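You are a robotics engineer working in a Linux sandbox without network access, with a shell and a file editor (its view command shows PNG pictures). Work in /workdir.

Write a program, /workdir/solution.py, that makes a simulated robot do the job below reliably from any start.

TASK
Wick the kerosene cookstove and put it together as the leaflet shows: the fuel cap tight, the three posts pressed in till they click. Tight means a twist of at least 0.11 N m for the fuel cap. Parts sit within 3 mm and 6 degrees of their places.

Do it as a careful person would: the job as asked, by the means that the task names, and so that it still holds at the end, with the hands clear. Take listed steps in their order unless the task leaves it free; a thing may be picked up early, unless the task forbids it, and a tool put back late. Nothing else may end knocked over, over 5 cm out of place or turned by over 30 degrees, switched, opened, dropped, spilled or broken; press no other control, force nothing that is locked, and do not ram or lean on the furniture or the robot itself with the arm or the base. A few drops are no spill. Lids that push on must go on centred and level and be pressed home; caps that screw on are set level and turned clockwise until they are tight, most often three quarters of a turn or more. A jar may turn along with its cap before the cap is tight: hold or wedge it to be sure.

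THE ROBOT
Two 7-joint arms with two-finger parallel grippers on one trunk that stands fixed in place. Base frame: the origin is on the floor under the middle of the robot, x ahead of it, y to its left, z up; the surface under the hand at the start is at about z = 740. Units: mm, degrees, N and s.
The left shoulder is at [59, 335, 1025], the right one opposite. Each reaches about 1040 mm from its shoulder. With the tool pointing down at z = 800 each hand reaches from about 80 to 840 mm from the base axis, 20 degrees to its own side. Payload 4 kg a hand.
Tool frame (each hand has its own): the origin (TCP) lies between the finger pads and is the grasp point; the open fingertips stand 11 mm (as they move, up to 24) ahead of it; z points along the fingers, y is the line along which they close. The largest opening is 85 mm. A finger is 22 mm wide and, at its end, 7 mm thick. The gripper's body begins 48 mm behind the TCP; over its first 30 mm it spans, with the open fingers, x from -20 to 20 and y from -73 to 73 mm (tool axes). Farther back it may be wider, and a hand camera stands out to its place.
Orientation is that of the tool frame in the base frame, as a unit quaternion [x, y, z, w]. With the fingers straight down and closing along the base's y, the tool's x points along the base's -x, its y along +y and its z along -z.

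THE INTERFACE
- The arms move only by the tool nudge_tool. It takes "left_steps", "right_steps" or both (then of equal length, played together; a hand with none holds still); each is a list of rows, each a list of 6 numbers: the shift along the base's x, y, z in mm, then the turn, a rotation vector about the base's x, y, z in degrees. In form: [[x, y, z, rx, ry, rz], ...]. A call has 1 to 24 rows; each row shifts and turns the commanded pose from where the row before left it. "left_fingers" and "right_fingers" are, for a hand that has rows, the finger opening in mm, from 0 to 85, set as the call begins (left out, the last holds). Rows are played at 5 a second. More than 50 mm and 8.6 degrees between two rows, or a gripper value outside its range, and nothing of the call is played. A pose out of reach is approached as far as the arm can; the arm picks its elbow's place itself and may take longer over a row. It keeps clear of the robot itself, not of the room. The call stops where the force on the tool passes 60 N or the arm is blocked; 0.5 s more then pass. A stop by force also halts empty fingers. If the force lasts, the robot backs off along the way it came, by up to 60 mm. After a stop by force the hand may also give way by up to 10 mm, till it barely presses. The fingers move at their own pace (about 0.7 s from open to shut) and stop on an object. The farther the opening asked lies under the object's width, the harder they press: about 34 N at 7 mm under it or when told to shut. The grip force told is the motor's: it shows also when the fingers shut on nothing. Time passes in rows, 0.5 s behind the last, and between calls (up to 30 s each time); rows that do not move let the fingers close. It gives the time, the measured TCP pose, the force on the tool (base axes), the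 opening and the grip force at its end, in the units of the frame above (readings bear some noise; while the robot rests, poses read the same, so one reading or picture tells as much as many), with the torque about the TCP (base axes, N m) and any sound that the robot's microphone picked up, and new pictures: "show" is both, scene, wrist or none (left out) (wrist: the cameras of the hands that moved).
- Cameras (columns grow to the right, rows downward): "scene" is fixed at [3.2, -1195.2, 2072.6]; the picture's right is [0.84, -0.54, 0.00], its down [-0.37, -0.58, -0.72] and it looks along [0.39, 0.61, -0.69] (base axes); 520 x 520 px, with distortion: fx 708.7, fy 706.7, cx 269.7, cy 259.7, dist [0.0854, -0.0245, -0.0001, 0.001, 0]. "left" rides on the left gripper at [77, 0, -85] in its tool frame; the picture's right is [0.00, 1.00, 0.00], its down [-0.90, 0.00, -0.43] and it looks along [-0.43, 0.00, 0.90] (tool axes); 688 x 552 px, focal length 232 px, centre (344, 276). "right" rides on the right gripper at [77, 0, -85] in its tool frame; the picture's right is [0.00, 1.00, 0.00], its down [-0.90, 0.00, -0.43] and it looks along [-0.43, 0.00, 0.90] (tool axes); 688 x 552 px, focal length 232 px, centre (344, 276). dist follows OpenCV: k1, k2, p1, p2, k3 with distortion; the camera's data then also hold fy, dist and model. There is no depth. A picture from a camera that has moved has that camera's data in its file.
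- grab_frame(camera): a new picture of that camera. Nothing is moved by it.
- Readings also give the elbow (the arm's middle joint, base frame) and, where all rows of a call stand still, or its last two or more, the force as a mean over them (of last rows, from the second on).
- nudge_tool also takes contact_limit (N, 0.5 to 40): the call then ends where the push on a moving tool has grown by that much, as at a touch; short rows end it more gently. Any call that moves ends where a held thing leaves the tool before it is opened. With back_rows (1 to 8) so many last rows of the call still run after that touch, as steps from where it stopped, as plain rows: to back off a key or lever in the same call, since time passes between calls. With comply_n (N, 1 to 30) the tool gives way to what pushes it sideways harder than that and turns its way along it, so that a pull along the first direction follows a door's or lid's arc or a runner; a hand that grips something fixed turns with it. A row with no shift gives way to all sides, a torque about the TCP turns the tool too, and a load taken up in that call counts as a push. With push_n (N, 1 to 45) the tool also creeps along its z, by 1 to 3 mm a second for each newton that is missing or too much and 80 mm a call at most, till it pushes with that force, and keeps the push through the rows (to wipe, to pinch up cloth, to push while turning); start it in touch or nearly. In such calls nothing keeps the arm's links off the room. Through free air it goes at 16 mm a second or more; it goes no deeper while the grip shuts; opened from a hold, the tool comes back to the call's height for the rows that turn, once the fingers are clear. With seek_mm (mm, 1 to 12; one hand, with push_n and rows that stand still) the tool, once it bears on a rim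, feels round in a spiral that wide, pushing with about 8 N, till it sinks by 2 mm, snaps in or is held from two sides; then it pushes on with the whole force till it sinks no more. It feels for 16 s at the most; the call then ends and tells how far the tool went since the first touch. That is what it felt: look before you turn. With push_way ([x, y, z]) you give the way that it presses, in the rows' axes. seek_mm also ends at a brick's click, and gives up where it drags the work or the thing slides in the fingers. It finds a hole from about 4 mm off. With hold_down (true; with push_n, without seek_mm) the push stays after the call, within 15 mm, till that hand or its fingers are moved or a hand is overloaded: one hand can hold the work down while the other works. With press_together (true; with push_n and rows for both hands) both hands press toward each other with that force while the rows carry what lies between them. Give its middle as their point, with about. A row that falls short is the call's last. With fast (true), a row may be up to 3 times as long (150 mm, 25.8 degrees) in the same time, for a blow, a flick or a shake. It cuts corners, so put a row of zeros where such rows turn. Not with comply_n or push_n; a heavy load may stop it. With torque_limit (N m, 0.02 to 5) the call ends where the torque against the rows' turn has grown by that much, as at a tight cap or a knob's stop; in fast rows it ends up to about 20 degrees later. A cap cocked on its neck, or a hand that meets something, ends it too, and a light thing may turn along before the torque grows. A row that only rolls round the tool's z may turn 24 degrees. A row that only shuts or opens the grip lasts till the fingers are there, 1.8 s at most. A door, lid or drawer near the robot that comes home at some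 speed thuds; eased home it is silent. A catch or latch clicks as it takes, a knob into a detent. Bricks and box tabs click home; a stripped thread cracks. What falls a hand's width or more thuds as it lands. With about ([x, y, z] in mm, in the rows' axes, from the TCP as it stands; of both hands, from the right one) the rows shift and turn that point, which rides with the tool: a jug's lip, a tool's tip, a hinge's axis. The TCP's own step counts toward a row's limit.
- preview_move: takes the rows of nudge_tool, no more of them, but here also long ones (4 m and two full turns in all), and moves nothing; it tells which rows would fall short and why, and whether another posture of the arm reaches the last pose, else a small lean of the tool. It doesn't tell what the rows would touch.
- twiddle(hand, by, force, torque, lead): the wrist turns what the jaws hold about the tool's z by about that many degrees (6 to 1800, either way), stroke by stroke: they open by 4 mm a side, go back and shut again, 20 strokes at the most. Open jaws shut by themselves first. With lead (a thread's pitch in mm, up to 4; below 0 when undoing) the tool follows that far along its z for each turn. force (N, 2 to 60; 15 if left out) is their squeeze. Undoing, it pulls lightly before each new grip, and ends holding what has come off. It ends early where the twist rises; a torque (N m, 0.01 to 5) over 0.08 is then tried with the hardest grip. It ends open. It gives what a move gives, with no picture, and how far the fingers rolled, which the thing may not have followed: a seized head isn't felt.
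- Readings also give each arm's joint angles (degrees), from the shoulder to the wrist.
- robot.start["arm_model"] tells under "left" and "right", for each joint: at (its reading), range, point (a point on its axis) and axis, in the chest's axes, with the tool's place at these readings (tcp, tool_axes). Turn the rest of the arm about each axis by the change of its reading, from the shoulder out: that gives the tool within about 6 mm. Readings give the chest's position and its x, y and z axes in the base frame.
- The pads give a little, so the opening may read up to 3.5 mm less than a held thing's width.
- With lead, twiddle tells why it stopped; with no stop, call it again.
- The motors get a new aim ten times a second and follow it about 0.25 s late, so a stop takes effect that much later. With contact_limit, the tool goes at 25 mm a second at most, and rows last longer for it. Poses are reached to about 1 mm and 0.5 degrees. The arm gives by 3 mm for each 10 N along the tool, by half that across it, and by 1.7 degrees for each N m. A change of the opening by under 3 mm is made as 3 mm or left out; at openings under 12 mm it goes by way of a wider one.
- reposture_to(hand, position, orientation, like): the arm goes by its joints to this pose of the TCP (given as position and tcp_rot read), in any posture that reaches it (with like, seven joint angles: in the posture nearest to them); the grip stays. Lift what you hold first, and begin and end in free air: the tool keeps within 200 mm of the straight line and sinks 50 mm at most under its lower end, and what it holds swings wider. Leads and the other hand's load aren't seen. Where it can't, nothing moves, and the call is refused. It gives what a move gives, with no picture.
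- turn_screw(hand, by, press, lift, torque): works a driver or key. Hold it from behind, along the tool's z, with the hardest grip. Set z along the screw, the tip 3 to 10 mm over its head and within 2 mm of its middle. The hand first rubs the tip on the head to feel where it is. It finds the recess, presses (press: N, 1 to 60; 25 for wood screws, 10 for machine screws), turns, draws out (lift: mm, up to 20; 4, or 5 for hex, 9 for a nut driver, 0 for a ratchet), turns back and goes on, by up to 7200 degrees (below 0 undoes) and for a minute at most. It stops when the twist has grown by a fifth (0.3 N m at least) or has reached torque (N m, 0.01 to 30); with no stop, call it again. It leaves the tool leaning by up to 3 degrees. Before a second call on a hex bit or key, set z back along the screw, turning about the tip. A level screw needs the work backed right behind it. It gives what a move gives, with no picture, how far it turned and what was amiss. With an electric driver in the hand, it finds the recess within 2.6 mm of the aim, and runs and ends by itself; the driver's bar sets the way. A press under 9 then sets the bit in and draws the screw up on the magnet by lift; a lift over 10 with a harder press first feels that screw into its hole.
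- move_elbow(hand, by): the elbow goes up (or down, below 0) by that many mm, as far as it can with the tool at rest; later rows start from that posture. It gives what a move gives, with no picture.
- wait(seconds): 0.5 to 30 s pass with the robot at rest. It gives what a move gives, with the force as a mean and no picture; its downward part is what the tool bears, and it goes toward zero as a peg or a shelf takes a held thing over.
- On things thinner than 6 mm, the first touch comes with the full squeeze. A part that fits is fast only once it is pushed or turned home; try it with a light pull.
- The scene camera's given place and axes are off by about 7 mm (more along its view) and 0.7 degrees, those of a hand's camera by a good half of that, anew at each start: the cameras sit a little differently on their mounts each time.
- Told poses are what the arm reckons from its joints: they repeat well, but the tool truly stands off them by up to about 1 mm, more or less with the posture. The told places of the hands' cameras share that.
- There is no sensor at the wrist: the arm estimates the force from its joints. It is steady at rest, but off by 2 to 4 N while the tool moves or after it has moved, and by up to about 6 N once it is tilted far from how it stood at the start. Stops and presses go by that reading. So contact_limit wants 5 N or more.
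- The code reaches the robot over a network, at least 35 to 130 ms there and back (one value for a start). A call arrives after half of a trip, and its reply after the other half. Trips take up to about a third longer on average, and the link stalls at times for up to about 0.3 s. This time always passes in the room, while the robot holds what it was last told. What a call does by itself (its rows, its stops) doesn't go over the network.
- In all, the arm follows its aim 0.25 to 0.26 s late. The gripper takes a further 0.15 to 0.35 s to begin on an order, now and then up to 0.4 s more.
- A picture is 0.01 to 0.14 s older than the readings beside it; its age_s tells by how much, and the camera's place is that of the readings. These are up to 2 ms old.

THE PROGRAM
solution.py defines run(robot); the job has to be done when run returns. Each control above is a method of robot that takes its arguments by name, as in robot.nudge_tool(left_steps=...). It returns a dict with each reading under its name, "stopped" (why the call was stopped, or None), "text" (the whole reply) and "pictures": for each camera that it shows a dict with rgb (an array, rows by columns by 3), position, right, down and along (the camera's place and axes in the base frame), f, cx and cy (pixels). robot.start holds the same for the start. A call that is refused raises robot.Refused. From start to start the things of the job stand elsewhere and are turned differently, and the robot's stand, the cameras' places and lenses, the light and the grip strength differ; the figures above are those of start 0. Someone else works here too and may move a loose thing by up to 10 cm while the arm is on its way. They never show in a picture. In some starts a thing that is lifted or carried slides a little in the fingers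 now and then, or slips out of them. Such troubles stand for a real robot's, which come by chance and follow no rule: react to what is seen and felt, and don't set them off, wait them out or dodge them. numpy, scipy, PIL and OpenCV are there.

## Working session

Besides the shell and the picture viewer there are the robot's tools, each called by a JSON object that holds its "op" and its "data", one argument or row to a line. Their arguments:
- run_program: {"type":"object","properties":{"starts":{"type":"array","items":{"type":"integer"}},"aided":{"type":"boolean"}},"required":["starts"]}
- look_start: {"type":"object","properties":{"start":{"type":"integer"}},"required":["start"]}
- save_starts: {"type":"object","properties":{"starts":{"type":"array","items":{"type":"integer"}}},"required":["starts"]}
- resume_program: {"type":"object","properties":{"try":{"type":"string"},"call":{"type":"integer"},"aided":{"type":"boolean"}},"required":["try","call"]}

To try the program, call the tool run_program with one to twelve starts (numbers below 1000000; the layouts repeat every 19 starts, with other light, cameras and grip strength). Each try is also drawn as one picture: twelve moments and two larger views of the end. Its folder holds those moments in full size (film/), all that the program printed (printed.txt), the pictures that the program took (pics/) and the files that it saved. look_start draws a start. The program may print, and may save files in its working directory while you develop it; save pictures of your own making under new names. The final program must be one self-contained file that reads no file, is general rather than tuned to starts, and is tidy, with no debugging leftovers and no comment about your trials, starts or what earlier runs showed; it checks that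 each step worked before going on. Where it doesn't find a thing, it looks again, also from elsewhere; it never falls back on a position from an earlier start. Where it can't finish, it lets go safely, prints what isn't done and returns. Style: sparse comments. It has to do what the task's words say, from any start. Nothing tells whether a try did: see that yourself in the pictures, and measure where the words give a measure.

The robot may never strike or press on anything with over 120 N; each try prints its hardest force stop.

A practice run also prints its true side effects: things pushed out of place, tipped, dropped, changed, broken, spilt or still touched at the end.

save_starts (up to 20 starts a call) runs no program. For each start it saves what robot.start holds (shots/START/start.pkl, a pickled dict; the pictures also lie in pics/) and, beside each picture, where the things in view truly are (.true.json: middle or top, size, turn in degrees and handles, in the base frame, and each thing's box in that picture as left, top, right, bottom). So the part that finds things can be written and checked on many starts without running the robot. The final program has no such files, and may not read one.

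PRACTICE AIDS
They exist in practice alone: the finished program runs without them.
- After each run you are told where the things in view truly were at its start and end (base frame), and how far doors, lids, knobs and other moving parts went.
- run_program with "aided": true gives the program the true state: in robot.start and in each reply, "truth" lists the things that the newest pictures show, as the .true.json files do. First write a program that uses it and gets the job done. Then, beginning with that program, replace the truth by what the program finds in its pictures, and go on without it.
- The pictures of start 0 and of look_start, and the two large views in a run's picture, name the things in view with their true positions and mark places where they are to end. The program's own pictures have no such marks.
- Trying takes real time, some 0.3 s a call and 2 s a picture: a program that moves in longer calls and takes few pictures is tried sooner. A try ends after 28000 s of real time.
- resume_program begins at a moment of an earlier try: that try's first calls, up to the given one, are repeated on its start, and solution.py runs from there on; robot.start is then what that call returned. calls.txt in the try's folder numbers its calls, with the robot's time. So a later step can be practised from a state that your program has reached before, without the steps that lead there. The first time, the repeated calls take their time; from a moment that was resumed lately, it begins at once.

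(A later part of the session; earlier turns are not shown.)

```bash
cd /workdir && for s in 81 103 111 119; do echo == $s; grep -v '^#-' runs/025_start$s/log.txt | grep ' l ' | sed -E 's/F \[.*\] o/o/'| cut -c1-230 | head -9; done
```

```text
== 81
3 move_ l 0 {'by': -29.09999999999991} t 7.6 (0.8) [448.1, 307.2, 1051.6] o 85.2 q [127, -38, 84, 94, 38, 90, 136] 
4 nudge l 24  t 13.0 (3.5) [283.6, 329.0, 1119.0] o 85.2 q [53, -18, 35, 104, 10, 90, -5] 
5 nudge l 2  t 13.9 (0.9) [270.1, 331.1, 1124.9] o 85.2 q [49, -20, 31, 105, 10, 91, -19] 
6 nudge l 10  t 16.8 (1.8) [579.4, 129.8, 1050.0] o 85.2 q [47, 19, 36, 91, -18, 49, 15] 
== 103
3 nudge l 24  t 11.7 (3.5) [281.9, 332.7, 1123.0] o 85.1 q [55, -19, 36, 104, 11, 91, -6] 
4 nudge l 2  t 12.7 (0.9) [270.9, 331.0, 1124.3] o 85.1 q [51, -20, 32, 105, 10, 91, -20] 
5 nudge l 10  t 15.3 (1.9) [579.6, 130.0, 1048.9] o 85.1 q [48, 19, 38, 90, -19, 50, 16] 
== 111
3 move_ l 0 {'by': -36.09999999999991} t 7.6 (0.8) [455.0, 297.0, 1107.7] o 85.2 q [131, -39, 80, 84, 39, 100, 135] 
4 nudge l 24  t 13.0 (3.5) [284.6, 328.6, 1124.8] o 85.2 q [56, -19, 37, 103, 11, 91, -6] 
5 nudge l 2  t 14.0 (1.0) [270.4, 331.4, 1125.9] o 85.2 q [51, -19, 33, 104, 10, 92, -19] 
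6 nudge l 11  t 16.8 (1.8) [537.4, 39.5, 1050.5] o 85.2 q [55, 19, 33, 90, -16, 49, 13] 
== 119
3 nudge l 24  t 11.8 (3.6) [282.9, 329.2, 1121.5] o 85.2 q [54, -18, 36, 104, 10, 90, -5] 
4 nudge l 2  t 12.8 (0.9) [270.4, 330.3, 1125.8] o 85.2 q [50, -19, 32, 104, 10, 92, -19] 
5 nudge l 11  t 15.8 (2.0) [580.0, 121.3, 1051.3] o 85.2 q [47, 19, 36, 90, -18, 49, 15] 
```

```bash
cd /workdir && cp -r src src_v5 && cat src/a_geom.py src/b_view.py
```

```text
"""Wicks and assembles the kerosene cookstove in the leaflet's order. Units: mm, degrees, N."""
from collections import namedtuple
from contextlib import suppress
from functools import lru_cache
from itertools import groupby

import cv2
import numpy as np
from scipy.ndimage import gaussian_filter1d
from scipy.spatial import cKDTree
from scipy.spatial.transform import Rotation

X, Y, UP = np.eye(3)
SIDES = ("left", "right")


class Trouble(Exception):
    """A step did not come off."""


class Slipped(Trouble):
    """A part has left the fingers."""

    def __init__(self, message, shape, place):
        super().__init__(message)
        self.shape, self.place = shape, place


class Hopeless(Exception):
    """Trying again would not help."""


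# ---------------------------------------------------------------- geometry

def norm(v):
    return np.sqrt(np.square(v).sum(-1))


def cross(a, b):
    return np.array([a[1] * b[2] - a[2] * b[1], a[2] * b[0] - a[0] * b[2], a[0] * b[1] - a[1] * b[0]])


def unit(v):
    v = np.asarray(v, float)
    return v / (norm(v)[..., None] + 1e-12)


def turn(rotvec):
    return cv2.Rodrigues(np.radians(np.asarray(rotvec, float)))[0]


def rotvec(R):
    return np.degrees(Rotation.from_matrix(R).as_rotvec())


def polar(radius, angle, z=0.0):
    a = np.radians(angle)
    return np.stack(np.broadcast_arrays(radius * np.cos(a), radius * np.sin(a), z), -1)


def bearing(v):
    return np.degrees(np.arctan2(v[1], v[0]))


def angle(a, b):
    return np.degrees(np.arccos(np.clip(unit(a) @ unit(b), -1, 1)))


def grid(low, high, cell):
    return np.stack(np.meshgrid(*(np.arange(a, b + 1e-6, cell) for a, b in zip(low, high)), indexing="ij"), -1)


def tool_axes(heading, tilt):
    """Fingers down, leaning by tilt toward heading, with the camera on the upper side."""
    return turn(UP * heading) @ turn(-Y * tilt) @ np.diag([1.0, -1.0, -1.0])


class Pose:
    def __init__(self, p=(0, 0, 0), R=np.eye(3)):
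        self.p, self.R = np.array(p, float), R

    def __call__(self, points):
        return np.asarray(points, float) @ self.R.T + self.p

    def __matmul__(self, other):
        return Pose(self(other.p), self.R @ other.R)

    def __add__(self, shift):
        return Pose(self.p + shift, self.R)

    def __sub__(self, shift):
        return Pose(self.p - shift, self.R)

    @property
    def inv(self):
        return Pose(-self.p @ self.R, self.R.T)

    @property
    def axis(self):
        return self.R[:, 2]

    @property
    def tilt(self):
        return angle(self.axis, UP)

    def turned(self, rotation, about):
        Q = turn(rotation)
        return Pose(about + Q @ (self.p - about), Q @ self.R)

    def toward(self, other, share):
        Q = turn(share * rotvec(other.R @ self.R.T))
        return Pose(self.p + share * (other.p - self.p), Q @ self.R)


def spin(degrees):
    return Pose(R=turn(UP * degrees))


def along(foot, axis):
    """A pose with its origin at foot and its z along axis."""
    hinge = cross(UP, axis)
    return Pose(foot, turn(angle(axis, UP) * (unit(hinge) if norm(hinge) > 1e-6 else X)))


# ---------------------------------------------------------------- the hand

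def tip_reach(opening):
    """How far the fingertips stand ahead of the TCP."""
    return np.sqrt(57.15 ** 2 - (opening / 2 - 4.9) ** 2) - 33.1


def hand_boxes(opening):
    """The hand as boxes (x0, x1, y0, y1, z0, z1) in the tool frame, fingers first."""
    g, tip = opening / 2, tip_reach(opening)
    finger = [(-11, 11, g, g + 7.5, tip - 38, tip), (-7.5, 7.5, g, g + 13.5, tip - 44, tip - 6.5),
              (-14, 14, g + 1, g + 15, tip - 44, tip - 37)]
    levels = np.linspace(tip - 42, -66 - 0.5 * g, 4)
    inner, outer = np.array([0.85, 0.5, 0.15]) * g, np.linspace(g + 30, 63 + 0.22 * g, 4)
    for k in range(3):
        half = 16 + 2 * k
        finger.append((-half, half, inner[k], max(outer[k:k + 2]), levels[k + 1], levels[k]))
    boxes = [b for x0, x1, y0, y1, z0, z1 in finger
             for b in ((x0, x1, y0, y1, z0, z1), (x0, x1, -y1, -y0, z0, z1))]
    return np.array(boxes + [(-16, 16, -30, 30, -100, -50), (-20, 20, -68, 68, -98, -64),
                             (-58, 40, -40, 40, -145, -82), (40, 104, -20, 20, -128, -76),
                             (-46, 84, -50, 50, -168, -138), (-47, 47, -47, 47, -350, -145)], float)


def box_corners(box):
    return np.stack(np.meshgrid(box[:2], box[2:4], box[4:]), -1).reshape(-1, 3)


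@lru_cache
def hand_points(opening):
    return np.concatenate([box_corners(box) for box in hand_boxes(opening)])


# ---------------------------------------------------------------- the parts

def circle(radius, z, centre=(0, 0, 0)):
    a = np.linspace(0, 360, int(np.clip(radius * 1.6, 14, 64)), endpoint=False)
    return polar(radius, a, z) + centre, polar(1, a + 90)


def line(a, b, spacing=4.0):
    a, b = np.array(a, float), np.array(b, float)
    n = int(np.clip(norm(b - a) / spacing, 3, 16))
    return a + np.outer((np.arange(n) + 0.5) / n, b - a), np.tile(unit(b - a), (n, 1))


def joined(edges):
    return tuple(np.concatenate(column) for column in zip(*edges))


class Shape:
    """A body turned about z from a profile of (radius, z) corners, plus any other edges and bulk."""

    def __init__(self, name, profile, rims=None, edges=(), bulk=()):
        self.name = name
        profile = np.array(profile, float)
        self.faces = list(zip(profile[:-1], profile[1:]))
        self.edges = joined([circle(r, z) for r, z in (profile if rims is None else rims) if r] + list(edges))
        skin = list(bulk)
        for a, b in self.faces:
            for r, z in np.linspace(a, b, int(norm(b - a) / 5) + 2):
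                skin.append(polar(r, np.linspace(0, 360, int(r * 1.2) + 4, endpoint=False), z))
        self.skin = np.concatenate(skin)
        self.radius, self.height = profile[:, 0].max(), self.skin[:, 2].max()
        self.middle = UP * self.height / 2

    def outline(self, eye):
        """Points and tangents of the edges that show from eye, all in the shape's own frame."""
        edges = [self.edges]
        for (r0, z0), (r1, z1) in self.faces:
            if r0 == r1 and z1 - z0 > 9 and norm(eye[:2]) > 1.15 * r0:
                half = np.degrees(np.arccos(r0 / norm(eye[:2])))
                edges += [line(polar(r0, a, z0), polar(r0, a, z1)) for a in bearing(eye) + np.array([half, -half])]
        points, tangents = joined(edges)
        seen = ~self.hides(points, eye)
        return points[seen], tangents[seen]

    def hides(self, points, eye):
        d = eye - points
        near = 1.0 / norm(d)
        hidden = np.zeros(len(points), bool)
        (x, y, z), (dx, dy, dz) = points.T, d.T
        with np.errstate(all="ignore"):
            for (r0, z0), (r1, z1) in self.faces:
                if z0 == z1:
                    t = (z0 - z) / dz
                    r = np.hypot(x + t * dx, y + t * dy)
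                    hidden |= (t > near) & (t < 1) & (r > min(r0, r1)) & (r < max(r0, r1))
                    continue
                k = (r1 - r0) / (z1 - z0)
                r = r0 + k * (z - z0)
                a = dx * dx + dy * dy - (k * dz) ** 2
                b = x * dx + y * dy - r * k * dz
                root = np.sqrt(b * b - a * (x * x + y * y - r * r))
                for t in ((-b - root) / a, (-b + root) / a):
                    hidden |= (t > near) & (t < 1) & (np.abs(z + t * dz - (z0 + z1) / 2) < abs(z1 - z0) / 2)
        return hidden


TABLE_Z, BOARD_Z = 740.0, 752.0
# The stove's frame: its origin lies on the board under the burner, the filler neck toward -x.
TUBES = polar(36, np.arange(8) * 45, 95)
SOCKETS = polar(83, np.arange(3) * 120, 78.3)
NECK = np.array([-90, 0, 85.0])
TANK_TOP, PLATE_TOP, POST_SHOULDER = 60.0, 90.0, 124.0
LUGS = (60, 180, 300)


def pegs(tops, radius):
    return [polar(radius, np.arange(0, 360, 30), -d) + top for top in tops for d in range(0, 20, 4)]


def lug_edges():
    corners = [(38, -3.5, 24), (96, -3.5, 24), (96, 3.5, 24), (38, 3.5, 24), (38, -3.5, 24)]
    return [line(*spin(a)([p, q]), 7) for a in LUGS for p, q in zip(corners, corners[1:])]


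def lug_bulk():
    return [spin(a)(grid((38, -3.5, 3), (96, 3.5, 24), 3.5).reshape(-1, 3)) for a in LUGS]


STOVE = Shape("stove", [(112, 8), (112, 50), (104, 60), (43, 60), (43, 87), (62.2, 87), (62.2, 90.2), (56, 90.2),
                        (53, 95), (50, 95), (48, 90), (26, 90), (21.1, 99.4), (0, 99.4)],
              rims=[(62.2, 90.2), (21.1, 99.4)],
              edges=[circle(r, 0, c) for c in SOCKETS for r in (5.9, 9.5)] + [circle(11.1, 0, NECK)],
              bulk=pegs(SOCKETS, 9.5) + pegs([NECK], 11) + pegs(TUBES, 6.5)
              + [polar(np.arange(60, 125, 4), -60, 74), *pegs([polar(122, -60, 88)], 10)])
CAP = Shape("fuel cap", [(0, 15), (11.5, 15), (11.5, 0), (14.7, 0), (14.7, 18), (0, 18)],
            rims=[(11.5, 0), (14.7, 0), (14.7, 18)])
WICK = Shape("wick", [(0, 0), (3, 0), (4, 2.5), (4, 55.5), (3, 58), (0, 58)], rims=[(3.4, 0.5), (3.4, 57.5)])
NARROW = Shape("narrow flame sleeve", [(26.3, 0), (26.3, 70)])
SPREADER = Shape("flame spreader", [(0, 0), (22, 0), (25, 7), (29.6, 7), (29.6, 9), (7, 9), (7, 25), (0, 25)],
                 rims=[(22, 0), (29.6, 8.6), (7, 25)])
WIDE = Shape("wide flame sleeve", [(44.5, 0), (44.5, 82)])
CASING = Shape("burner casing", [(56.4, 0), (56.4, 94.3)])
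POST = Shape("stove post", [(0, 0), (3.3, 0), (4.5, 3), (4.5, 17), (6.5, 17), (6.5, 124), (3.5, 124), (3.5, 131),
                            (1.8, 136), (0, 136)], rims=[(3.5, 0.5), (6.5, 17), (6.5, 124), (2, 135.5)])
RING = Shape("pot ring", [(65, 0), (98.5, 0), (98.5, 4), (65, 4), (65, 0)], rims=[(65, 2.3), (98.5, 4)],
             edges=lug_edges() + [circle(4.8, 4, c) for c in SOCKETS * (1, 1, 0)], bulk=lug_bulk())
REVERSIBLE = (WICK, NARROW, WIDE, CASING)
HOLDERS = {WICK: Shape("wick holder", [(14, 0), (14, 23), (5.5, 23)]),
           POST: Shape("post holder", [(14, 0), (14, 16), (6, 16)])}
BOARD_HALF, BOARD_AHEAD = np.array([160, 400.0]), 5.0
BOARD_CORNERS = np.c_[BOARD_HALF * [(1, 1), (-1, 1), (-1, -1), (1, -1), (1, 1)], np.zeros(5)]
# The board's bulk takes in the leaflet that leans behind it and the walls beside and behind it.
BOARD = Shape("board", [(1, 0)], edges=[line(a, b) for a, b in zip(BOARD_CORNERS, BOARD_CORNERS[1:])], rims=[],
              bulk=[np.linspace(a, b, 260) for a, b in zip(BOARD_CORNERS, BOARD_CORNERS[1:])]
              + [np.linspace((164, y, -12), (290, y, 260), 30) for y in np.linspace(-212, 212, 44)]
              + [grid(low, high, 25).reshape(-1, 3) for low, high in (((-600, 605, 0), (365, 605, 750)),
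                                                                      ((365, -700, 0), (365, 605, 500)))])
STANDS = {WICK: Shape("wick in its holder", [(14, 0), (14, 23), (4, 23), (4, 56), (0, 58)],
                      rims=[(14, 0), (14, 23), (3.6, 57.5)]),
          POST: Shape("post in its holder", [(14, 0), (14, 16), (6.5, 16), (6.5, 124), (3.5, 124), (3.5, 133), (0, 136)],
                      rims=[(14, 0), (14, 16), (6.5, 124), (3, 134)])}


# ---------------------------------------------------------------- pictures

def recent(method):
    """A property that is kept for the few objects that were asked last."""
    return property(lru_cache(5)(method))


class View:
    """One picture. A hand camera's view has the tool's pose, and a mount that calibration corrects."""

    def __init__(self, picture, arm=None):
        self.rgb, self.arm = picture["rgb"], arm
        self.focal = np.array([picture["f"], picture.get("fy", picture["f"])])
        self.centre = np.array([picture["cx"], picture["cy"]])
        self.dist = picture.get("dist")
        self.told = Pose(picture["position"], np.c_[picture["right"], picture["down"], picture["along"]])
        self.tool, self.opening = (arm.pose, arm.opening) if arm else (None, None)
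        self.screens = []

    @property
    def camera(self):
        return self.tool @ self.arm.mount if self.arm else self.told

    def pixels(self, q):
        """Where points given in the camera's frame show."""
        xy = q[..., :2] / np.maximum(q[..., 2:], 1.0)
        if self.dist is not None:
            r2 = np.minimum((xy ** 2).sum(-1, keepdims=True), 1.0)
            xy = xy * (1 + self.dist[0] * r2 + self.dist[1] * r2 ** 2)
        return xy * self.focal + self.centre

    def project(self, points):
        return self.pixels(self.camera.inv(points))

    def shows(self, point):
        """Whether the point is in plain sight, from not too far aside."""
        return sample(self.free, self.project(point[None]))[0] > 0.5 and angle(self.camera.p - point, UP) < 45

    @recent
    def image(self):
        return cv2.GaussianBlur(self.rgb.astype(np.float32), (0, 0), 0.6)

    @recent
    def tones(self):
        """Log red and log blue over green, and log brightness."""
        red, green, blue = np.log(cv2.GaussianBlur(self.rgb.astype(np.float32), (0, 0), 0.9) + 6).transpose(2, 0, 1)
        return np.dstack([red - green, blue - green, (red + green + blue) / 3])

    @recent
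    def marks(self):
        """How red each pixel is, and how much paler than its surroundings, from 0 to 1."""
        red, blue, light = self.tones.transpose(2, 0, 1)
        pale = cv2.morphologyEx(light.copy(), cv2.MORPH_TOPHAT, np.ones((15, 15), np.uint8))
        return np.clip(np.dstack([(red + 0.7 * np.minimum(blue, 0) - 0.35) / 0.35, (pale - 0.15) / 0.35]), 0, 1)

    @recent
    def free(self):
        """1 where the own gripper is not in the way."""
        mask = np.ones(self.rgb.shape[:2], np.uint8)
        mask[:2] = mask[-2:] = mask[:, :2] = mask[:, -2:] = 0
        if self.arm:
            for box in hand_boxes(self.opening)[:14]:
                corners = self.pixels(self.arm.mount.inv(box_corners(box)))
                cv2.fillConvexPoly(mask, cv2.convexHull(np.rint(corners).astype(np.int32)), 0)
        return cv2.erode(mask, np.ones((3, 3), np.uint8)).astype(np.float32)


def sample(image, uv):
    """The image at any array of pixel places; 0 outside it."""
    flat = np.clip(uv, -9, 2000).reshape(-1, 2).astype(np.float32)
    rows = -(-max(len(flat), 1) // 1024)
    grid = np.resize(flat, (rows, 1024, 2)) if len(flat) else np.zeros((1, 1, 2), np.float32)
    values = cv2.remap(image, grid, None, cv2.INTER_LINEAR)
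    return values.reshape((-1,) + image.shape[2:])[:len(flat)].reshape(uv.shape[:-1] + image.shape[2:])


# ---------------------------------------------------------------- fitting shapes to edges

Match = namedtuple("Match", "points normals found weights")


class Fit(namedtuple("Fit", "pose support count")):
    @property
    def evidence(self):
        """Edges found count for the pose, edges missed against it."""
        return (self.support - 0.3) * self.count


def match_edges(view, shape, seen, reach):
    """Looks for the picture's edge across each point of the shape's outline; seen is its pose to the camera."""
    points, tangents = shape.outline(seen.inv.p)
    q = seen(points)
    uv = view.pixels(q)
    keep = (q[:, 2] > 20) & (sample(view.free, uv) > 0.99)
    for other, pose in view.screens:
        if other is not shape:
            to_other = pose.inv @ view.camera
            keep &= ~other.hides(to_other(q), to_other.p)
    points, uv = points[keep], uv[keep]
    run = unit(view.pixels(seen(points + 0.5 * tangents[keep])) - uv)
    normals = run[:, ::-1] * (1, -1)
    steps = np.arange(-np.ceil(2 * reach) - 6, np.ceil(2 * reach) + 7) / 2
    spots = uv[:, None] + normals[:, None] * steps[:, None]
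    strip = sum(sample(view.image, spots + k * run[:, None]) for k in (-1, 0, 1)) / 3
    # Smoothing merges the two sides of a thin rim into one edge.
    slope = gaussian_filter1d(norm(strip[:, 2:] - strip[:, :-2]), 1.5, axis=1, mode="nearest")[:, 4:-4]
    level = gaussian_filter1d(strip.mean(-1), 2, axis=1)[:, 6:-6] + 25
    before, at, after = slope[:, :-2], slope[:, 1:-1], slope[:, 2:]
    contrast = np.clip((at - 1.8) / level / 0.085, 0, None)
    strength = np.where((at >= before) & (at > after), contrast / np.sqrt(1 + contrast ** 2), 0)
    strength *= sample(view.free, spots[:, 6:-6]) > 0.5
    steps = steps[6:-6]
    best = np.arange(len(uv)), np.argmax(strength * np.exp(-0.5 * (steps / reach) ** 2), 1)
    bend = np.minimum(before[best] - 2 * at[best] + after[best], -1e-6)
    offset = steps[best[1]] + np.clip(0.25 * (before[best] - after[best]) / bend, -0.25, 0.25)
    return Match(points, normals, uv + normals * offset[:, None], strength[best])


def misses(view, match, seen):
    return ((view.pixels(seen(match.points)) - match.found) * match.normals).sum(1)


def solve(layout, spreads, reaches):
    """Finds the parameters for which the (view, shape, pose to camera) terms of layout lie on edges."""
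    spreads = np.array(spreads, float)
    x = np.zeros(len(spreads))
    for reach in reaches:
        matches = [match_edges(*term, reach) for term in layout(x)]
        weights = np.concatenate([m.weights for m in matches])

        def residuals(at):
            return np.concatenate([misses(view, m, seen) for (view, _, seen), m in zip(layout(at), matches)])

        r = residuals(x)
        J = np.stack([(residuals(x + 0.05 * e) - r) / 0.05 for e in np.eye(len(x))], 1)
        step = np.zeros(len(x))
        for scale in (0.7 * reach, 0.4 * reach, 0.3 * reach):
            w = weights / (1 + ((r + J @ step) / scale) ** 2) ** 2 / max(1.0, 0.4 * reach) ** 2
            step = -np.linalg.solve(J.T @ (J * w[:, None]) + np.diag(spreads ** -2), J.T @ (w * r) + x / spreads ** 2)
        x = x + step
    return x


def support(shape, pose, views):
    """The share of the visible outline that lies on edges, and how many of its points are visible."""
    hits = []
    for view in views:
        seen = view.camera.inv @ pose
        match = match_edges(view, shape, seen, 1.5)
        hits.append(match.weights * np.exp(-0.5 * (misses(view, match, seen) / 0.8) ** 2))
    hits = np.concatenate(hits)
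    return hits.sum() / (len(hits) + 5), len(hits)


def fit(shape, pose, views, spreads, reaches=(6, 4, 3, 2, 1.5), axes=np.eye(3), about=None):
    """Refines a pose; spreads are the shifts along and the turns about the axes that it may take."""
    spreads = np.array(spreads, float)
    loose = spreads > 0
    about = pose(shape.middle) if about is None else about
    cameras = [view.camera.inv for view in views]

    def posed(x):
        change = np.zeros(6)
        change[loose] = x
        return pose.turned(axes @ change[3:], about) + axes @ change[:3]

    def layout(x):
        now = posed(x)
        return [(view, shape, camera @ now) for view, camera in zip(views, cameras)]

    best = posed(solve(layout, spreads[loose], reaches))
    return Fit(best, *support(shape, best, views))


def best_fit(shape, poses, views, *arguments, **options):
    return max((fit(shape, pose, views, *arguments, **options) for pose in poses), key=lambda found: found.evidence)


def calibrate(arm, stove, views):
    """Corrects the camera's mount from several views of the stove. Gives the stove's pose."""
    shifts = grid((-12, -12, 0), (12, 12, 0), 6).reshape(-1, 3)
    seems = [best_fit(STOVE, [stove + s for s in shifts], [view], (6, 6, 6, 0, 0, 0), (4, 3, 2, 1.5)).pose.p - stove.p
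             for view in views]
    effects = [np.c_[-view.camera.R, X, Y] for view in views]
    rough = np.linalg.lstsq(np.concatenate(effects), np.concatenate(seems), rcond=None)[0]

    def unpack(x):
        return (arm.mount @ Pose(rough[:3] + x[:3], turn(x[3:6])),
                stove @ spin(x[8]) + (*(rough[3:] + x[6:8]), 0))

    def layout(x):
        mount, place = unpack(x)
        return [(view, STOVE, ((view.tool + shift) @ mount).inv @ place)
                for view, shift in zip(views, x[9:].reshape(-1, 3))]

    spreads = [5] * 3 + [0.5] * 3 + [5] * 3 + [0.15] * 3 * len(views)
    arm.mount, stove = unpack(solve(layout, spreads, (3, 2.5, 2, 1.5, 1.5)))
    return stove
```

```bash
cd /workdir && cat src/c_find.py src/e_bench.py src/f_plan.py src/h_run.py
```

```text
# ---------------------------------------------------------------- finding things

def spot_stove(views):
    """The tank's rough middle: a ring of deep green round something that is not green."""
    cell = 5
    places = grid((250, -550, BOARD_Z + TANK_TOP), (1050, 550, BOARD_Z + TANK_TOP), cell)[:, :, 0]
    radius = norm(grid((-160, -160), (160, 160), cell))
    zones = [((radius > a) & (radius < b)).astype(np.float32) for a, b in ((72, 106), (-1, 45), (135, 160))]
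    score = 0
    for view in views:
        uv = view.project(places)
        seen, tones = sample(view.free, uv), sample(view.tones, uv)
        green = -tones[..., 0] - 2 * np.maximum(tones[..., 1] - 0.05, 0)
        if seen.any():
            green = np.clip((green - np.median(green[seen > 0.5]) - 0.12) / 0.2, 0, 1) * seen
            ring, middle, around = (cv2.filter2D(green, -1, zone / zone.sum()) for zone in zones)
            score = score + (ring - 0.5 * middle - around) / len(views)
    best = np.unravel_index(np.argmax(score), score.shape)
    return places[best] - UP * TANK_TOP, score[best]


def fit_stove(middle, views):
    """The stove's pose near middle, turned whichever way fits best."""
    tries = [Pose(middle) @ spin(yaw) for yaw in range(0, 360, 15)]
    return best_fit(STOVE, tries, views, (9, 9, 6, 0, 0, 9), (7, 5, 3, 2, 1.5))


# The tilts at which a part may come to rest, and the points at which its colour leaves a mark.
RESTS = {CAP: (0, 30, 90, 150, 180), WICK: (0, 90), NARROW: (0, 16, 90), SPREADER: (0, 25, 145), WIDE: (0, 12, 90),
         CASING: (0, 10, 90), POST: (0, 90, 80, 100), RING: (0, 180), STANDS[WICK]: (0,), STANDS[POST]: (0,)}
MARKS = {CAP: (0, polar(10, np.arange(0, 360, 45), 9)), WICK: (1, np.outer(np.arange(5, 56, 7), UP)),
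         STANDS[WICK]: (1, np.outer(np.arange(33, 56, 5), UP))}


class EdgeMap:
    """The edges and marks of several views laid on level planes; they agree on the plane where they truly lie."""
    CELL, RISE = 2.5, 5.0

    def __init__(self, views, low, high):
        self.views, self.places = views, grid((*low, 0), (*high, 0), self.CELL)[:, :, 0].astype(np.float32)
        heights = np.arange(TABLE_Z, BOARD_Z + POST.height + self.RISE, self.RISE)
        self.levels = np.zeros((len(heights), 5, *self.places.shape[:2]), np.float32)
        for view in views:
            for layers, z in zip(self.levels, heights):
                layers += self.laid(view, z)
        for layers in self.levels:
            layers[:4] = [cv2.GaussianBlur(layer / (layers[4] + 0.02), (0, 0), 0.7) for layer in layers[:4]]

    def laid(self, view, z):
        """Weighted layers: the cosine and sine of twice the edges' angle by their strength, the marks, and 1."""
        to_camera, size = view.camera.inv, self.places.shape[1::-1]
        plane = np.c_[to_camera.R[:, 1::-1] * self.CELL, to_camera(self.places[0, 0] + UP * z)]
        warp = np.vstack([plane[:2] * view.focal[:, None] + np.outer(view.centre, plane[2]), plane[2]])
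        tones, marks, free = (cv2.warpPerspective(image, warp, size, flags=cv2.WARP_INVERSE_MAP | cv2.INTER_LINEAR)
                              for image in (view.tones, view.marks, view.free))
        gx, gy = (cv2.Sobel(tones, -1, *order, ksize=1) for order in ((0, 1), (1, 0)))
        xx, yy, xy = (cv2.transform(a * b, np.ones((1, 3))) for a, b in ((gx, gx), (gy, gy), (gx, gy)))
        ray = self.places + np.float32(UP * z - view.camera.p)
        steep = ray[..., 2] ** 2 / np.einsum("ijk,ijk->ij", ray, ray)
        weight = cv2.erode(free, None) * steep ** 2 * (ray @ np.float32(view.camera.axis) > 0)
        energy = xx + yy + 0.02
        return weight * np.array([(xx - yy) / energy, 2 * xy / energy, *marks.transpose(2, 0, 1), np.ones_like(xx)])

    def gather(self, points, mixes):
        """For each cell, the sum over the points shifted there of the layers, mixed as each point asks."""
        total = np.zeros(self.places.shape[:2], np.float32)
        rows, columns = total.shape
        cells = np.rint((points - UP * TABLE_Z) / (self.CELL, self.CELL, self.RISE)).astype(int)
        for (i, j, k), mix in zip(cells, mixes.tolist()):
            source = np.s_[max(i, 0):rows + min(i, 0), max(j, 0):columns + min(j, 0)]
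            target = np.s_[max(-i, 0):rows - max(i, 0), max(-j, 0):columns - max(j, 0)]
            for share, layer in zip(mix, self.levels[np.clip(k, 0, len(self.levels) - 1)]):
                if share:
                    total[target] += share * layer[source]
        return total

    def score(self, shape, rest):
        """How well the shape fits at each cell; rest is its pose over the origin."""
        points, tangents = shape.outline(rest.inv(UP * 5000))
        every = np.linspace(0, len(points) - 1, min(len(points), 70)).astype(int)
        tx, ty, _ = (tangents[every] @ rest.R.T).T
        score = self.gather(rest(points[every]), np.c_[ty * ty - tx * tx, -2 * tx * ty] / (tx @ tx + ty @ ty + 4))
        if shape in MARKS:
            layer, points = MARKS[shape]
            score = (score + self.gather(rest(points), np.tile(np.eye(4)[2 + layer], (len(points), 1)) / len(points))) / 2
        return score

    def peaks(self, shape, rests, allowed, count):
        """For each of the likeliest places of the shape, its likeliest poses there."""
        scores = np.array([np.float16(self.score(shape, rest)) for rest in rests])
        best = np.where(allowed, scores.max(0), -1)
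        for _ in range(count):
            if best.max() <= 0:
                return
            near = norm(self.places - self.places[np.unravel_index(np.argmax(best), best.shape)]) < 16
            local, places = scores[:, near], self.places[near]
            good = [k for k in np.argsort(-local.max(1)) if local[k].max() > 0.6 * local.max()]
            good.sort(key=lambda k: not is_level(rests[k]))
            yield [rests[k] + places[np.argmax(local[k])] for k in good[:12]]
            best[near] = -1


def on_floor(shape, R):
    """The pose in which the shape, turned by R, touches z = 0 with its middle over the origin."""
    return Pose(-(R @ shape.middle) * (1, 1, 0) - UP * (shape.skin @ R[2]).min(), R)


def resting(shape, floors):
    """The poses in which the shape may rest."""
    turns = []
    for tilt in RESTS[shape]:
        if tilt % 180:
            step = 8 if shape in HOLDERS else 15 if tilt == 90 else 40
            turns += [turn(polar(tilt, a)) for a in range(0, 180 if tilt == 90 and shape in REVERSIBLE else 360, step)]
        else:
            turns += [turn(X * tilt) @ turn(UP * a) for a in range(0, 120 if shape is RING else 1, 10)]
    return [on_floor(shape, R) + UP * floor
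            for R in turns for floor in (floors if abs(R[2, 2]) % 1 < 1e-6 or R[2, 2] < 0 else floors[:1])]


def is_level(pose):
    return abs(pose.axis[2]) > 0.99999


def refit(shape, pose, views, reaches=(4, 3, 2, 1.5, 1.5)):
    """Refines a resting pose: a level one stays level and keeps its height."""
    yaw = 6 if shape is RING else 0
    if is_level(pose):
        return fit(shape, pose, views, (5, 5, 0, 0, 0, yaw), reaches)
    hinge = unit(cross(UP, pose.axis))
    axes = np.c_[hinge, cross(pose.axis, hinge), pose.axis]
    return fit(shape, pose, views, (5, 3, 4, 8, 8, yaw), reaches, axes)


def is_plugged(mouth, views):
    """Whether a rod hides the dark hole at mouth."""
    spots = np.vstack([mouth, mouth + polar(10, np.arange(0, 360, 45))])
    light = np.array([sample(view.tones, view.project(spots))[:, 2] for view in views])
    dev('hole', np.round(np.median(light[:, 1:], 1) - light[:, 0], 2), quiet=True)
    return np.mean(np.median(light[:, 1:], 1) - light[:, 0]) < 0.65


def is_filled(holder, pose, views):
    return is_plugged(pose(UP * holder.height), views)


def colour_fits(shape, pose, views):
    """Whether the shape's colour shows. A post is a mirror and has none of its own."""
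    if shape is STANDS[POST]:
        return is_filled(HOLDERS[POST], pose, views)
    if shape not in MARKS:
        return True
    layer, points = MARKS[shape]
    return np.mean([sample(view.marks, view.project(pose(points)))[:, layer].mean() for view in views]) > 0.3


def fit_shaken(shape, pose, view, spreads, axes, about):
    """Fits a part that may have sunk and tilted about the first two axes."""
    tilts = {(a * spreads[3], b * spreads[4], 0) for a in (-1, 0, 1) for b in (-1, 0, 1)}
    starts = [pose.turned(axes @ tilt, about) - UP * sunk for tilt in tilts for sunk in (0, 4)]
    fits = [fit(shape, start, [view], spreads, reaches, axes, about)
            for start in starts for reaches in ((3, 2.5, 2, 1.5), (12, 9, 6, 4, 3, 2, 1.5))]

    def merit(found):
        change = norm(found.pose(shape.middle) - pose(shape.middle)) + angle(found.pose.axis, pose.axis)
        return found.support - 0.02 * change

    return max(fits, key=merit)


def nearest(views, point, count=4):
    """The views that show the point from closest by."""
    def distance(view):
        return norm(view.camera.p - point) / max(sample(view.free, view.project(point[None]))[0], 0.01)

    return sorted(views, key=distance)[:count]


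# ---------------------------------------------------------------- what is where

HEADROOM = 25.0
COUNTS = {WICK: len(TUBES), POST: len(SOCKETS)}


def parking(side, stove):
    return Pose((470, stove[1] + (400 if side == "left" else -500), 1100), tool_axes(0, 12))


class Thing:
    def __init__(self, shape, pose, views=(), fitted=False):
        self.shape, self.pose, self.views, self.fitted = shape, pose, list(views), fitted

    @property
    def middle(self):
        return self.pose(self.shape.middle)

    @property
    def points(self):
        return self.pose(self.shape.skin)

    def holds(self, rod):
        return norm(rod.pose.p - self.pose.p) < 10


class Bench:
    """The stove, the board and all parts that have been found. A part that is lost or held has no place here."""

    def __init__(self, stove, views):
        self.stove = Thing(STOVE, stove)
        self.board = Thing(BOARD, fit(BOARD, Pose(stove(X * BOARD_AHEAD)), views, (5, 5, 0, 0, 0, 1)).pose)
        self.things, self.phantoms = [self.stove], []
        self.parking = {side: parking(side, stove.p) for side in SIDES}

    def all(self, shape, fitted=False):
        return [thing for thing in self.things if thing.shape is shape and thing.fitted == fitted]

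    def missing(self, shape):
        return COUNTS.get(shape, 1) - sum(thing.shape is shape for thing in self.things)

    def forget(self, thing):
        """Drops a thing that turned out not to be at its place."""
        self.things.remove(thing)
        self.phantoms.append(thing)

    def add(self, thing):
        """Takes in a thing that seems to show, unless the same sight has misled twice."""
        alike = sum(other.shape is thing.shape and norm(other.middle - thing.middle) < 12 for other in self.phantoms)
        if alike < 2:
            self.things.append(thing)
        return alike < 2

    def ceiling(self, place=np.zeros(3), radius=np.inf, but=None):
        """The height over which a hand may travel, everywhere or just round one place."""
        points = np.concatenate([thing.points for thing in self.things if thing is not but])
        return points[norm(points[:, :2] - place[:2]) < radius, 2].max(initial=BOARD_Z) + HEADROOM

    def floor(self, points):
        on_board = (np.abs(self.board.pose.inv(points)[..., :2]) < BOARD_HALF).all(-1)
        return np.where(on_board, BOARD_Z, TABLE_Z)

    def cloud(self, but=None):
        return np.concatenate([thing.points for thing in self.things + [self.board] if thing is not but])

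    def screens(self, point, but=None):
        return [(thing.shape, thing.pose) for thing in self.things
                if thing is not but and norm((thing.middle - point)[:2]) < 170]

    def room(self, places):
        """How far each place lies, in plan, from every thing and from the leaflet and walls."""
        points = self.cloud()
        return cKDTree(points[np.abs(points[:, 2] - BOARD_Z) > 0.01, :2]).query(places[..., :2])[0]

    def free_spots(self, thing):
        """A few level places with room for the thing and a hand, handy to both the thing and the robot."""
        spots = self.board.pose(grid((-280, -460, 0), (100, 420, 0), 20).reshape(-1, 3))
        spots[:, 2] = self.floor(spots)
        rim = spots[:, None] + polar(thing.shape.radius + 15, np.arange(0, 360, 45))
        room = self.room(spots) - thing.shape.radius
        usable = (self.floor(rim) == spots[:, 2:]).all(1) & (room > 35) & (spots[:, 0] > 430)
        cost = norm(spots - thing.middle) / 3 + np.abs(spots[:, 0] - 520) - np.minimum(room, 140)
        chosen = []
        for spot in spots[usable][np.argsort(cost[usable])]:
            if len(chosen) < 4 and all(norm(spot - other) > 110 for other in chosen):
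                chosen.append(spot)
        return chosen

    def rests_freely(self, shape, pose):
        """Whether the pose stands on the floor, outside all known things."""
        points = pose(shape.skin)
        gap = np.percentile(points[:, 2] - self.floor(points), 1)
        others = cKDTree(np.concatenate([thing.points for thing in self.things]))
        in_leaflet = (np.abs(self.board.pose.inv(pose(shape.middle)) - (260, 0, 0)) < (100, 212, 99)).all()
        return -4 < gap < 7 and not in_leaflet and np.mean(others.query(points[::3])[0] < 4) < 0.08

    def sightings(self, shape, count, edges):
        """The poses in which the shape shows in the edge map, with their views, the clearest first."""
        standing = shape in STANDS.values()
        allowed = np.kron(self.room(edges.places[::2, ::2]) > min(8, shape.radius / 3), np.ones((2, 2), bool))
        allowed = allowed[:edges.places.shape[0], :edges.places.shape[1]]
        rests, found = resting(shape, (BOARD_Z,) if standing else (TABLE_Z, BOARD_Z)), []
        # A rod on end shows so little that it would never compete with one on its side.
        groups = [list(group) for _, group in groupby(rests, lambda rest: shape in HOLDERS and is_level(rest))]
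        for poses in (poses for group in groups for poses in edges.peaks(shape, group, allowed, 2 * count + 2)):
            views = nearest(edges.views, poses[0](shape.middle))
            for view in views:
                view.screens = self.screens(poses[0].p)
            fits = [f for f in (refit(shape, pose, views) for pose in poses) if self.rests_freely(shape, f.pose)]
            best = max(fits, key=lambda f: f.evidence + 0.04 * f.count * is_level(f.pose), default=None)
            if best and colour_fits(shape, best.pose, views):
                found.append((best, views))
        found.sort(key=lambda pair: -pair[0].support)
        dev('search', shape.name, np.round([f.support for f, _ in found], 2))
        return [(best.pose, views) for best, views in found if best.support > (0.28 if standing else 0.38)]

    def in_holder(self, thing):
        return any(holder.holds(thing) for holder in self.all(HOLDERS.get(thing.shape)))

    def empty_holders(self, rod):
        return [holder for holder in self.all(HOLDERS[rod]) if not any(map(holder.holds, self.all(rod)))]

    def search_holders(self, rod, edges):
        """Adds the missing rods that stand in a holder, be it a known one or not."""
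        for holder in self.empty_holders(rod):
            views = [view for view in nearest(edges.views, holder.middle, 3) if view.shows(holder.middle)]
            if self.missing(rod) and views and is_filled(holder.shape, holder.pose, views):
                self.add(Thing(rod, holder.pose))
        unseen = min(self.missing(rod), COUNTS[rod] - len(self.all(HOLDERS[rod])))
        for pose, _ in self.sightings(STANDS[rod], unseen, edges) if unseen > 0 else ():
            if self.missing(rod) and self.rests_freely(STANDS[rod], pose) and self.add(Thing(rod, pose)):
                self.things.append(Thing(HOLDERS[rod], pose))

    def search(self, shape, edges):
        """Adds the missing parts of this shape that show in the edge map."""
        if shape in HOLDERS:
            self.search_holders(shape, edges)
        for pose, views in self.sightings(shape, self.missing(shape), edges) if self.missing(shape) else ():
            if self.missing(shape) and self.rests_freely(shape, pose):
                self.add(Thing(shape, pose, views))


# ---------------------------------------------------------------- choosing how to hold a part

Grasp = namedtuple("Grasp", "pose width opening cost")
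Move = namedtuple("Move", "cost arm grasp pick put")
LOOK_BACK, ELBOW_ROOM, STEEPEST = 55.0, 40.0, 63.0


def pinch(pitch, low, width, opening, past=None, wall=0.0, cost=0.0):
    """A grasp in the part's frame. The fingers lean by pitch, end low over the foot and reach past the axis."""
    sin, cos = abs(np.sin(np.radians(pitch))), np.cos(np.radians(pitch))
    past = 11 + 4 * sin if past is None else past
    tip = Pose((np.copysign(past - 11 * cos, pitch) if pitch else 0, wall, low + 11 * sin), tool_axes(0, pitch))
    return Grasp(tip @ Pose(-UP * tip_reach(width)), width, opening, cost + (pitch / 45) ** 2 + 0.3 * (pitch < 0))


def moved(grasp, change):
    return grasp._replace(pose=change @ grasp.pose)


def end_for_end(shape):
    return Pose(UP * shape.height, turn(X * 180))


# Steep grasps stand a lying part up; those across it only turn or shift it.
LEANS, STEEP, ACROSS = (0, 15, 28, 40), (45, 58, -45, -58), (72, 90, 108, -72, -90, -108)
GRASPS = {
    CAP: [pinch(a, low, 30, 46, cost=low / 20) for a in LEANS for low in (3, 7)]
    + [moved(pinch(a, 3, 30, 46, past=12), change) for a in STEEP for change in (Pose(), end_for_end(CAP))]
    + [pinch(a, -2, 30, 46, past=9) for a in (90, -90)],
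    WICK: [pinch(a, 41.5, 8, 24) for a in LEANS] + [pinch(a, 34, 8, 24, past=2.6, cost=1) for a in STEEP]
    + [pinch(a, low, 8, 17, past=2.6) for a in ACROSS[:3] for low in (18, 36)],
    NARROW: [pinch(a, low, 55, 74, cost=low / 25) for a in LEANS for low in (42, 54)]
    + [pinch(a, 36, 55, 74, cost=2) for a in STEEP] + [pinch(a, 24, 55, 70, cost=2) for a in ACROSS[:3]],
    SPREADER: [pinch(a, 11, 14, 32) for a in LEANS + (50, 58, -15, -28)]
    + [pinch(a, abs(a) / 5 - 22, 59, 72, past=5) for a in (105, 118, 130, -105, -118, -130)],
    WIDE: [pinch(a, low, 3.8, 20, wall=wall, cost=(low - 62) / 12)
           for a in (0, 14, 26, 36) for low in (62, 67, 73) for wall in (-45.3, 45.3)]
    + [pinch(a, 69, 3.8, 20, wall=wall, cost=1) for a in STEEP[:2] for wall in (-45.3, 45.3)],
    CASING: [pinch(a, 83, 3.8, 20, wall=wall) for a in (0, 12, 22, 32) + STEEP[:2] for wall in (-57, 57)],
    POST: [pinch(a, 98 + a / 6, 13.6, 30) for a in LEANS]
    + [pinch(a, low, 13.6, 30, past=5, cost=1) for a in STEEP for low in (70, 95)]
    + [pinch(a, low, 13.6, 24, past=4.5, cost=abs(low - 57) / 30) for a in ACROSS for low in (25, 57, 90)],
    RING: [moved(pinch(a, 5.5, 6.9, 26, cost=way / 300), spin(LUGS[0]) @ Pose(X * 52) @ spin(way))
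           for a in (0, 12, 24, 34) for way in (0, 180)],
}


def on_shoulder(grasp):
    """The pinch of a post's pin that leans like grasp and bears on the shoulder with the fingers' lowest edge."""
    x, _, z = grasp.pose.axis
    return pinch(round(np.degrees(np.arctan2(x, -z))), POST_SHOULDER + 1, 7, 22, past=-22 * z)


def back(tool, distance=LOOK_BACK):
    return tool @ Pose(-UP * distance)


def released(grasp):
    return min(grasp.opening, max(grasp.width + 8, 13))


class Planner:
    """Weighs the ways to work on one thing by the arms' postures and by the room round the hand."""

    def __init__(self, bench, arms, thing, failed=()):
        self.bench, self.arms, self.thing, self.failed = bench, arms, thing, failed
        self.clouds = {}
        for arm, other in (arms, arms[::-1]):
            parked = bench.parking[other.side](grid((-90, -90, -420), (90, 90, 30), 30).reshape(-1, 3))
            self.clouds[arm] = np.concatenate([bench.cloud(but=thing), parked])

    def crowding(self, arm, tool, opening, sweep=0.0):
        """0 with room to spare, 1 at the least room allowed, infinite beyond; the hand comes from sweep back."""
        boxes = hand_boxes(opening)
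        corners = tool(hand_points(opening))
        over_floor = (corners[:, 2] - self.bench.floor(corners)).reshape(-1, 8).min(1)
        boxes[:, 4] -= sweep
        q = tool.inv(self.clouds[arm])
        q = q[(np.abs(q[:, 0]) < 120) & (np.abs(q[:, 1]) < 100) & (q[:, 2] < 45) & (q[:, 2] > -460)]
        apart = norm(np.maximum(boxes[:, None, ::2] - q, q - boxes[:, None, 1::2]).clip(0)).min(1, initial=99)
        fingers = np.arange(len(boxes)) < 4
        least, ample = np.where(fingers, 0.7, 4), np.where(fingers, 5, 16)
        worst = ((ample - np.minimum(apart, over_floor + 0.3)) / (ample - least)).max()
        return np.inf if worst > 1 else max(worst, 0) ** 2

    def effort(self, arm, tool, riding, ceiling):
        """The strain of working at the pose, of looking at it and of lifting things away from it."""
        if 180 - tool.tilt > STEEPEST:
            return np.inf
        across = MIRROR[arm.side][1] * (tool.p - self.bench.stove.pose.p)[1]
        total = strain(arm.side, tool) + (max(0, across) / 200) ** 2
        for pose in (back(tool), raised(tool, riding, ceiling)):
            if total < np.inf:
                total += strain(arm.side, pose) / 2
        return total

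    def options(self, arm, grasp, poses):
        """(effort, pose) for each turn of each pose about its own axis, the easiest first."""
        shape, rated = self.thing.shape, []
        riding = riding_points(grasp.width, Load(shape, grasp.pose.inv, grasp))
        for pose in poses:
            ceiling = self.bench.ceiling(pose.p, shape.radius + ELBOW_ROOM, self.thing)
            turns = range(0, 360, 120) if shape is RING else bearing(pose.R[2]) + np.arange(0, 360, 15)
            rated += [(self.effort(arm, p @ grasp.pose, riding, ceiling), p) for p in (pose @ spin(a) for a in turns)]
        return sorted((option for option in rated if option[0] < np.inf), key=lambda option: option[0])

    def roomiest(self, arm, grasp, options, limit, picking=False):
        """The cheapest option under limit. To pick, the hand comes along its axis; else it goes straight up or down."""
        best, opening = None, grasp.opening if picking else released(grasp)
        for effort, pose in options:
            if effort >= limit:
                break
            tool = pose @ grasp.pose
            cost = effort + 1.5 * self.crowding(arm, tool, opening, LOOK_BACK * picking)
            if cost < limit and all(self.crowding(arm, tool + UP * h, opening) < np.inf for h in (20, 55)):
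                limit, best = cost, pose
        return (limit, best) if best else (np.inf, None)

    def putting(self, arm, targets):
        """The best of the targets for what the arm holds, or None."""
        grasp = arm.load.grasp
        return self.roomiest(arm, grasp, self.options(arm, grasp, targets), np.inf)[1]

    def move(self, targets, start=None, limit=99):
        """The best way to take the thing to one of the targets, or None. Pick and put are poses of the thing."""
        shape, start, best = self.thing.shape, start or self.thing.pose, Move(limit, *[None] * 4)
        stances = [start] + [start @ end_for_end(shape)] * (shape in REVERSIBLE)
        for grasp in sorted(GRASPS[shape], key=lambda grasp: grasp.cost):
            for arm in self.arms:
                picks = targets and grasp.cost < best.cost and self.options(arm, grasp, stances)
                puts = picks and self.options(arm, grasp, targets)
                if puts:
                    base = grasp.cost + 0.4 * arm.at(self.bench.parking[arm.side], 15, 8)
                    base += 0.7 * sum(move.arm is arm and move.grasp is grasp for move in self.failed)
                    spare = best.cost - base
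                    put_cost, put = self.roomiest(arm, grasp, puts, spare - picks[0][0])
                    pick_cost, pick = self.roomiest(arm, grasp, picks, spare - put_cost, picking=True)
                    if pick:
                        best = Move(base + pick_cost + put_cost, arm, grasp, pick, put)
        return best if best.arm else None

    def laying(self, targets):
        """The best way to lay the thing on its side so that a second move can take it to a target, or None."""
        for spot in self.bench.free_spots(self.thing):
            poses = [on_floor(self.thing.shape, turn(polar(90, a))) + spot for a in range(0, 360, 30)]
            seconds = [(self.move(targets, pose, 7), pose) for pose in poses]
            for limit in (4, 5, 7):
                first = self.move([pose for second, pose in seconds if second and second.cost < limit])
                if first:
                    return first
        return None

    def tipping(self):
        """The best way to set an overturned spreader on edge, so that it settles on its foot when let go."""
        poses = [on_floor(SPREADER, turn(polar(tilt, a))) for tilt in (50, 62, 73) for a in range(0, 360, 30)]
        return self.move([pose + spot for spot in self.bench.free_spots(self.thing)[:2] for pose in poses])


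def run(robot):
    job, todo = Job(robot), list(STEPS)
    try:
        job.survey()
        while todo:
            job.do(todo[0])
            todo.pop(0)
    except (Trouble, Hopeless) as reason:
        print(f"Stopped: {reason}. Not done: {', '.join(seat.shape.name for seat in todo)}.")
    try:
        if job.bench:
            job.let_go()
            job.park(*job.arms)
    except Trouble as trouble:
        print(f"The hands are not parked: {trouble}.")
```

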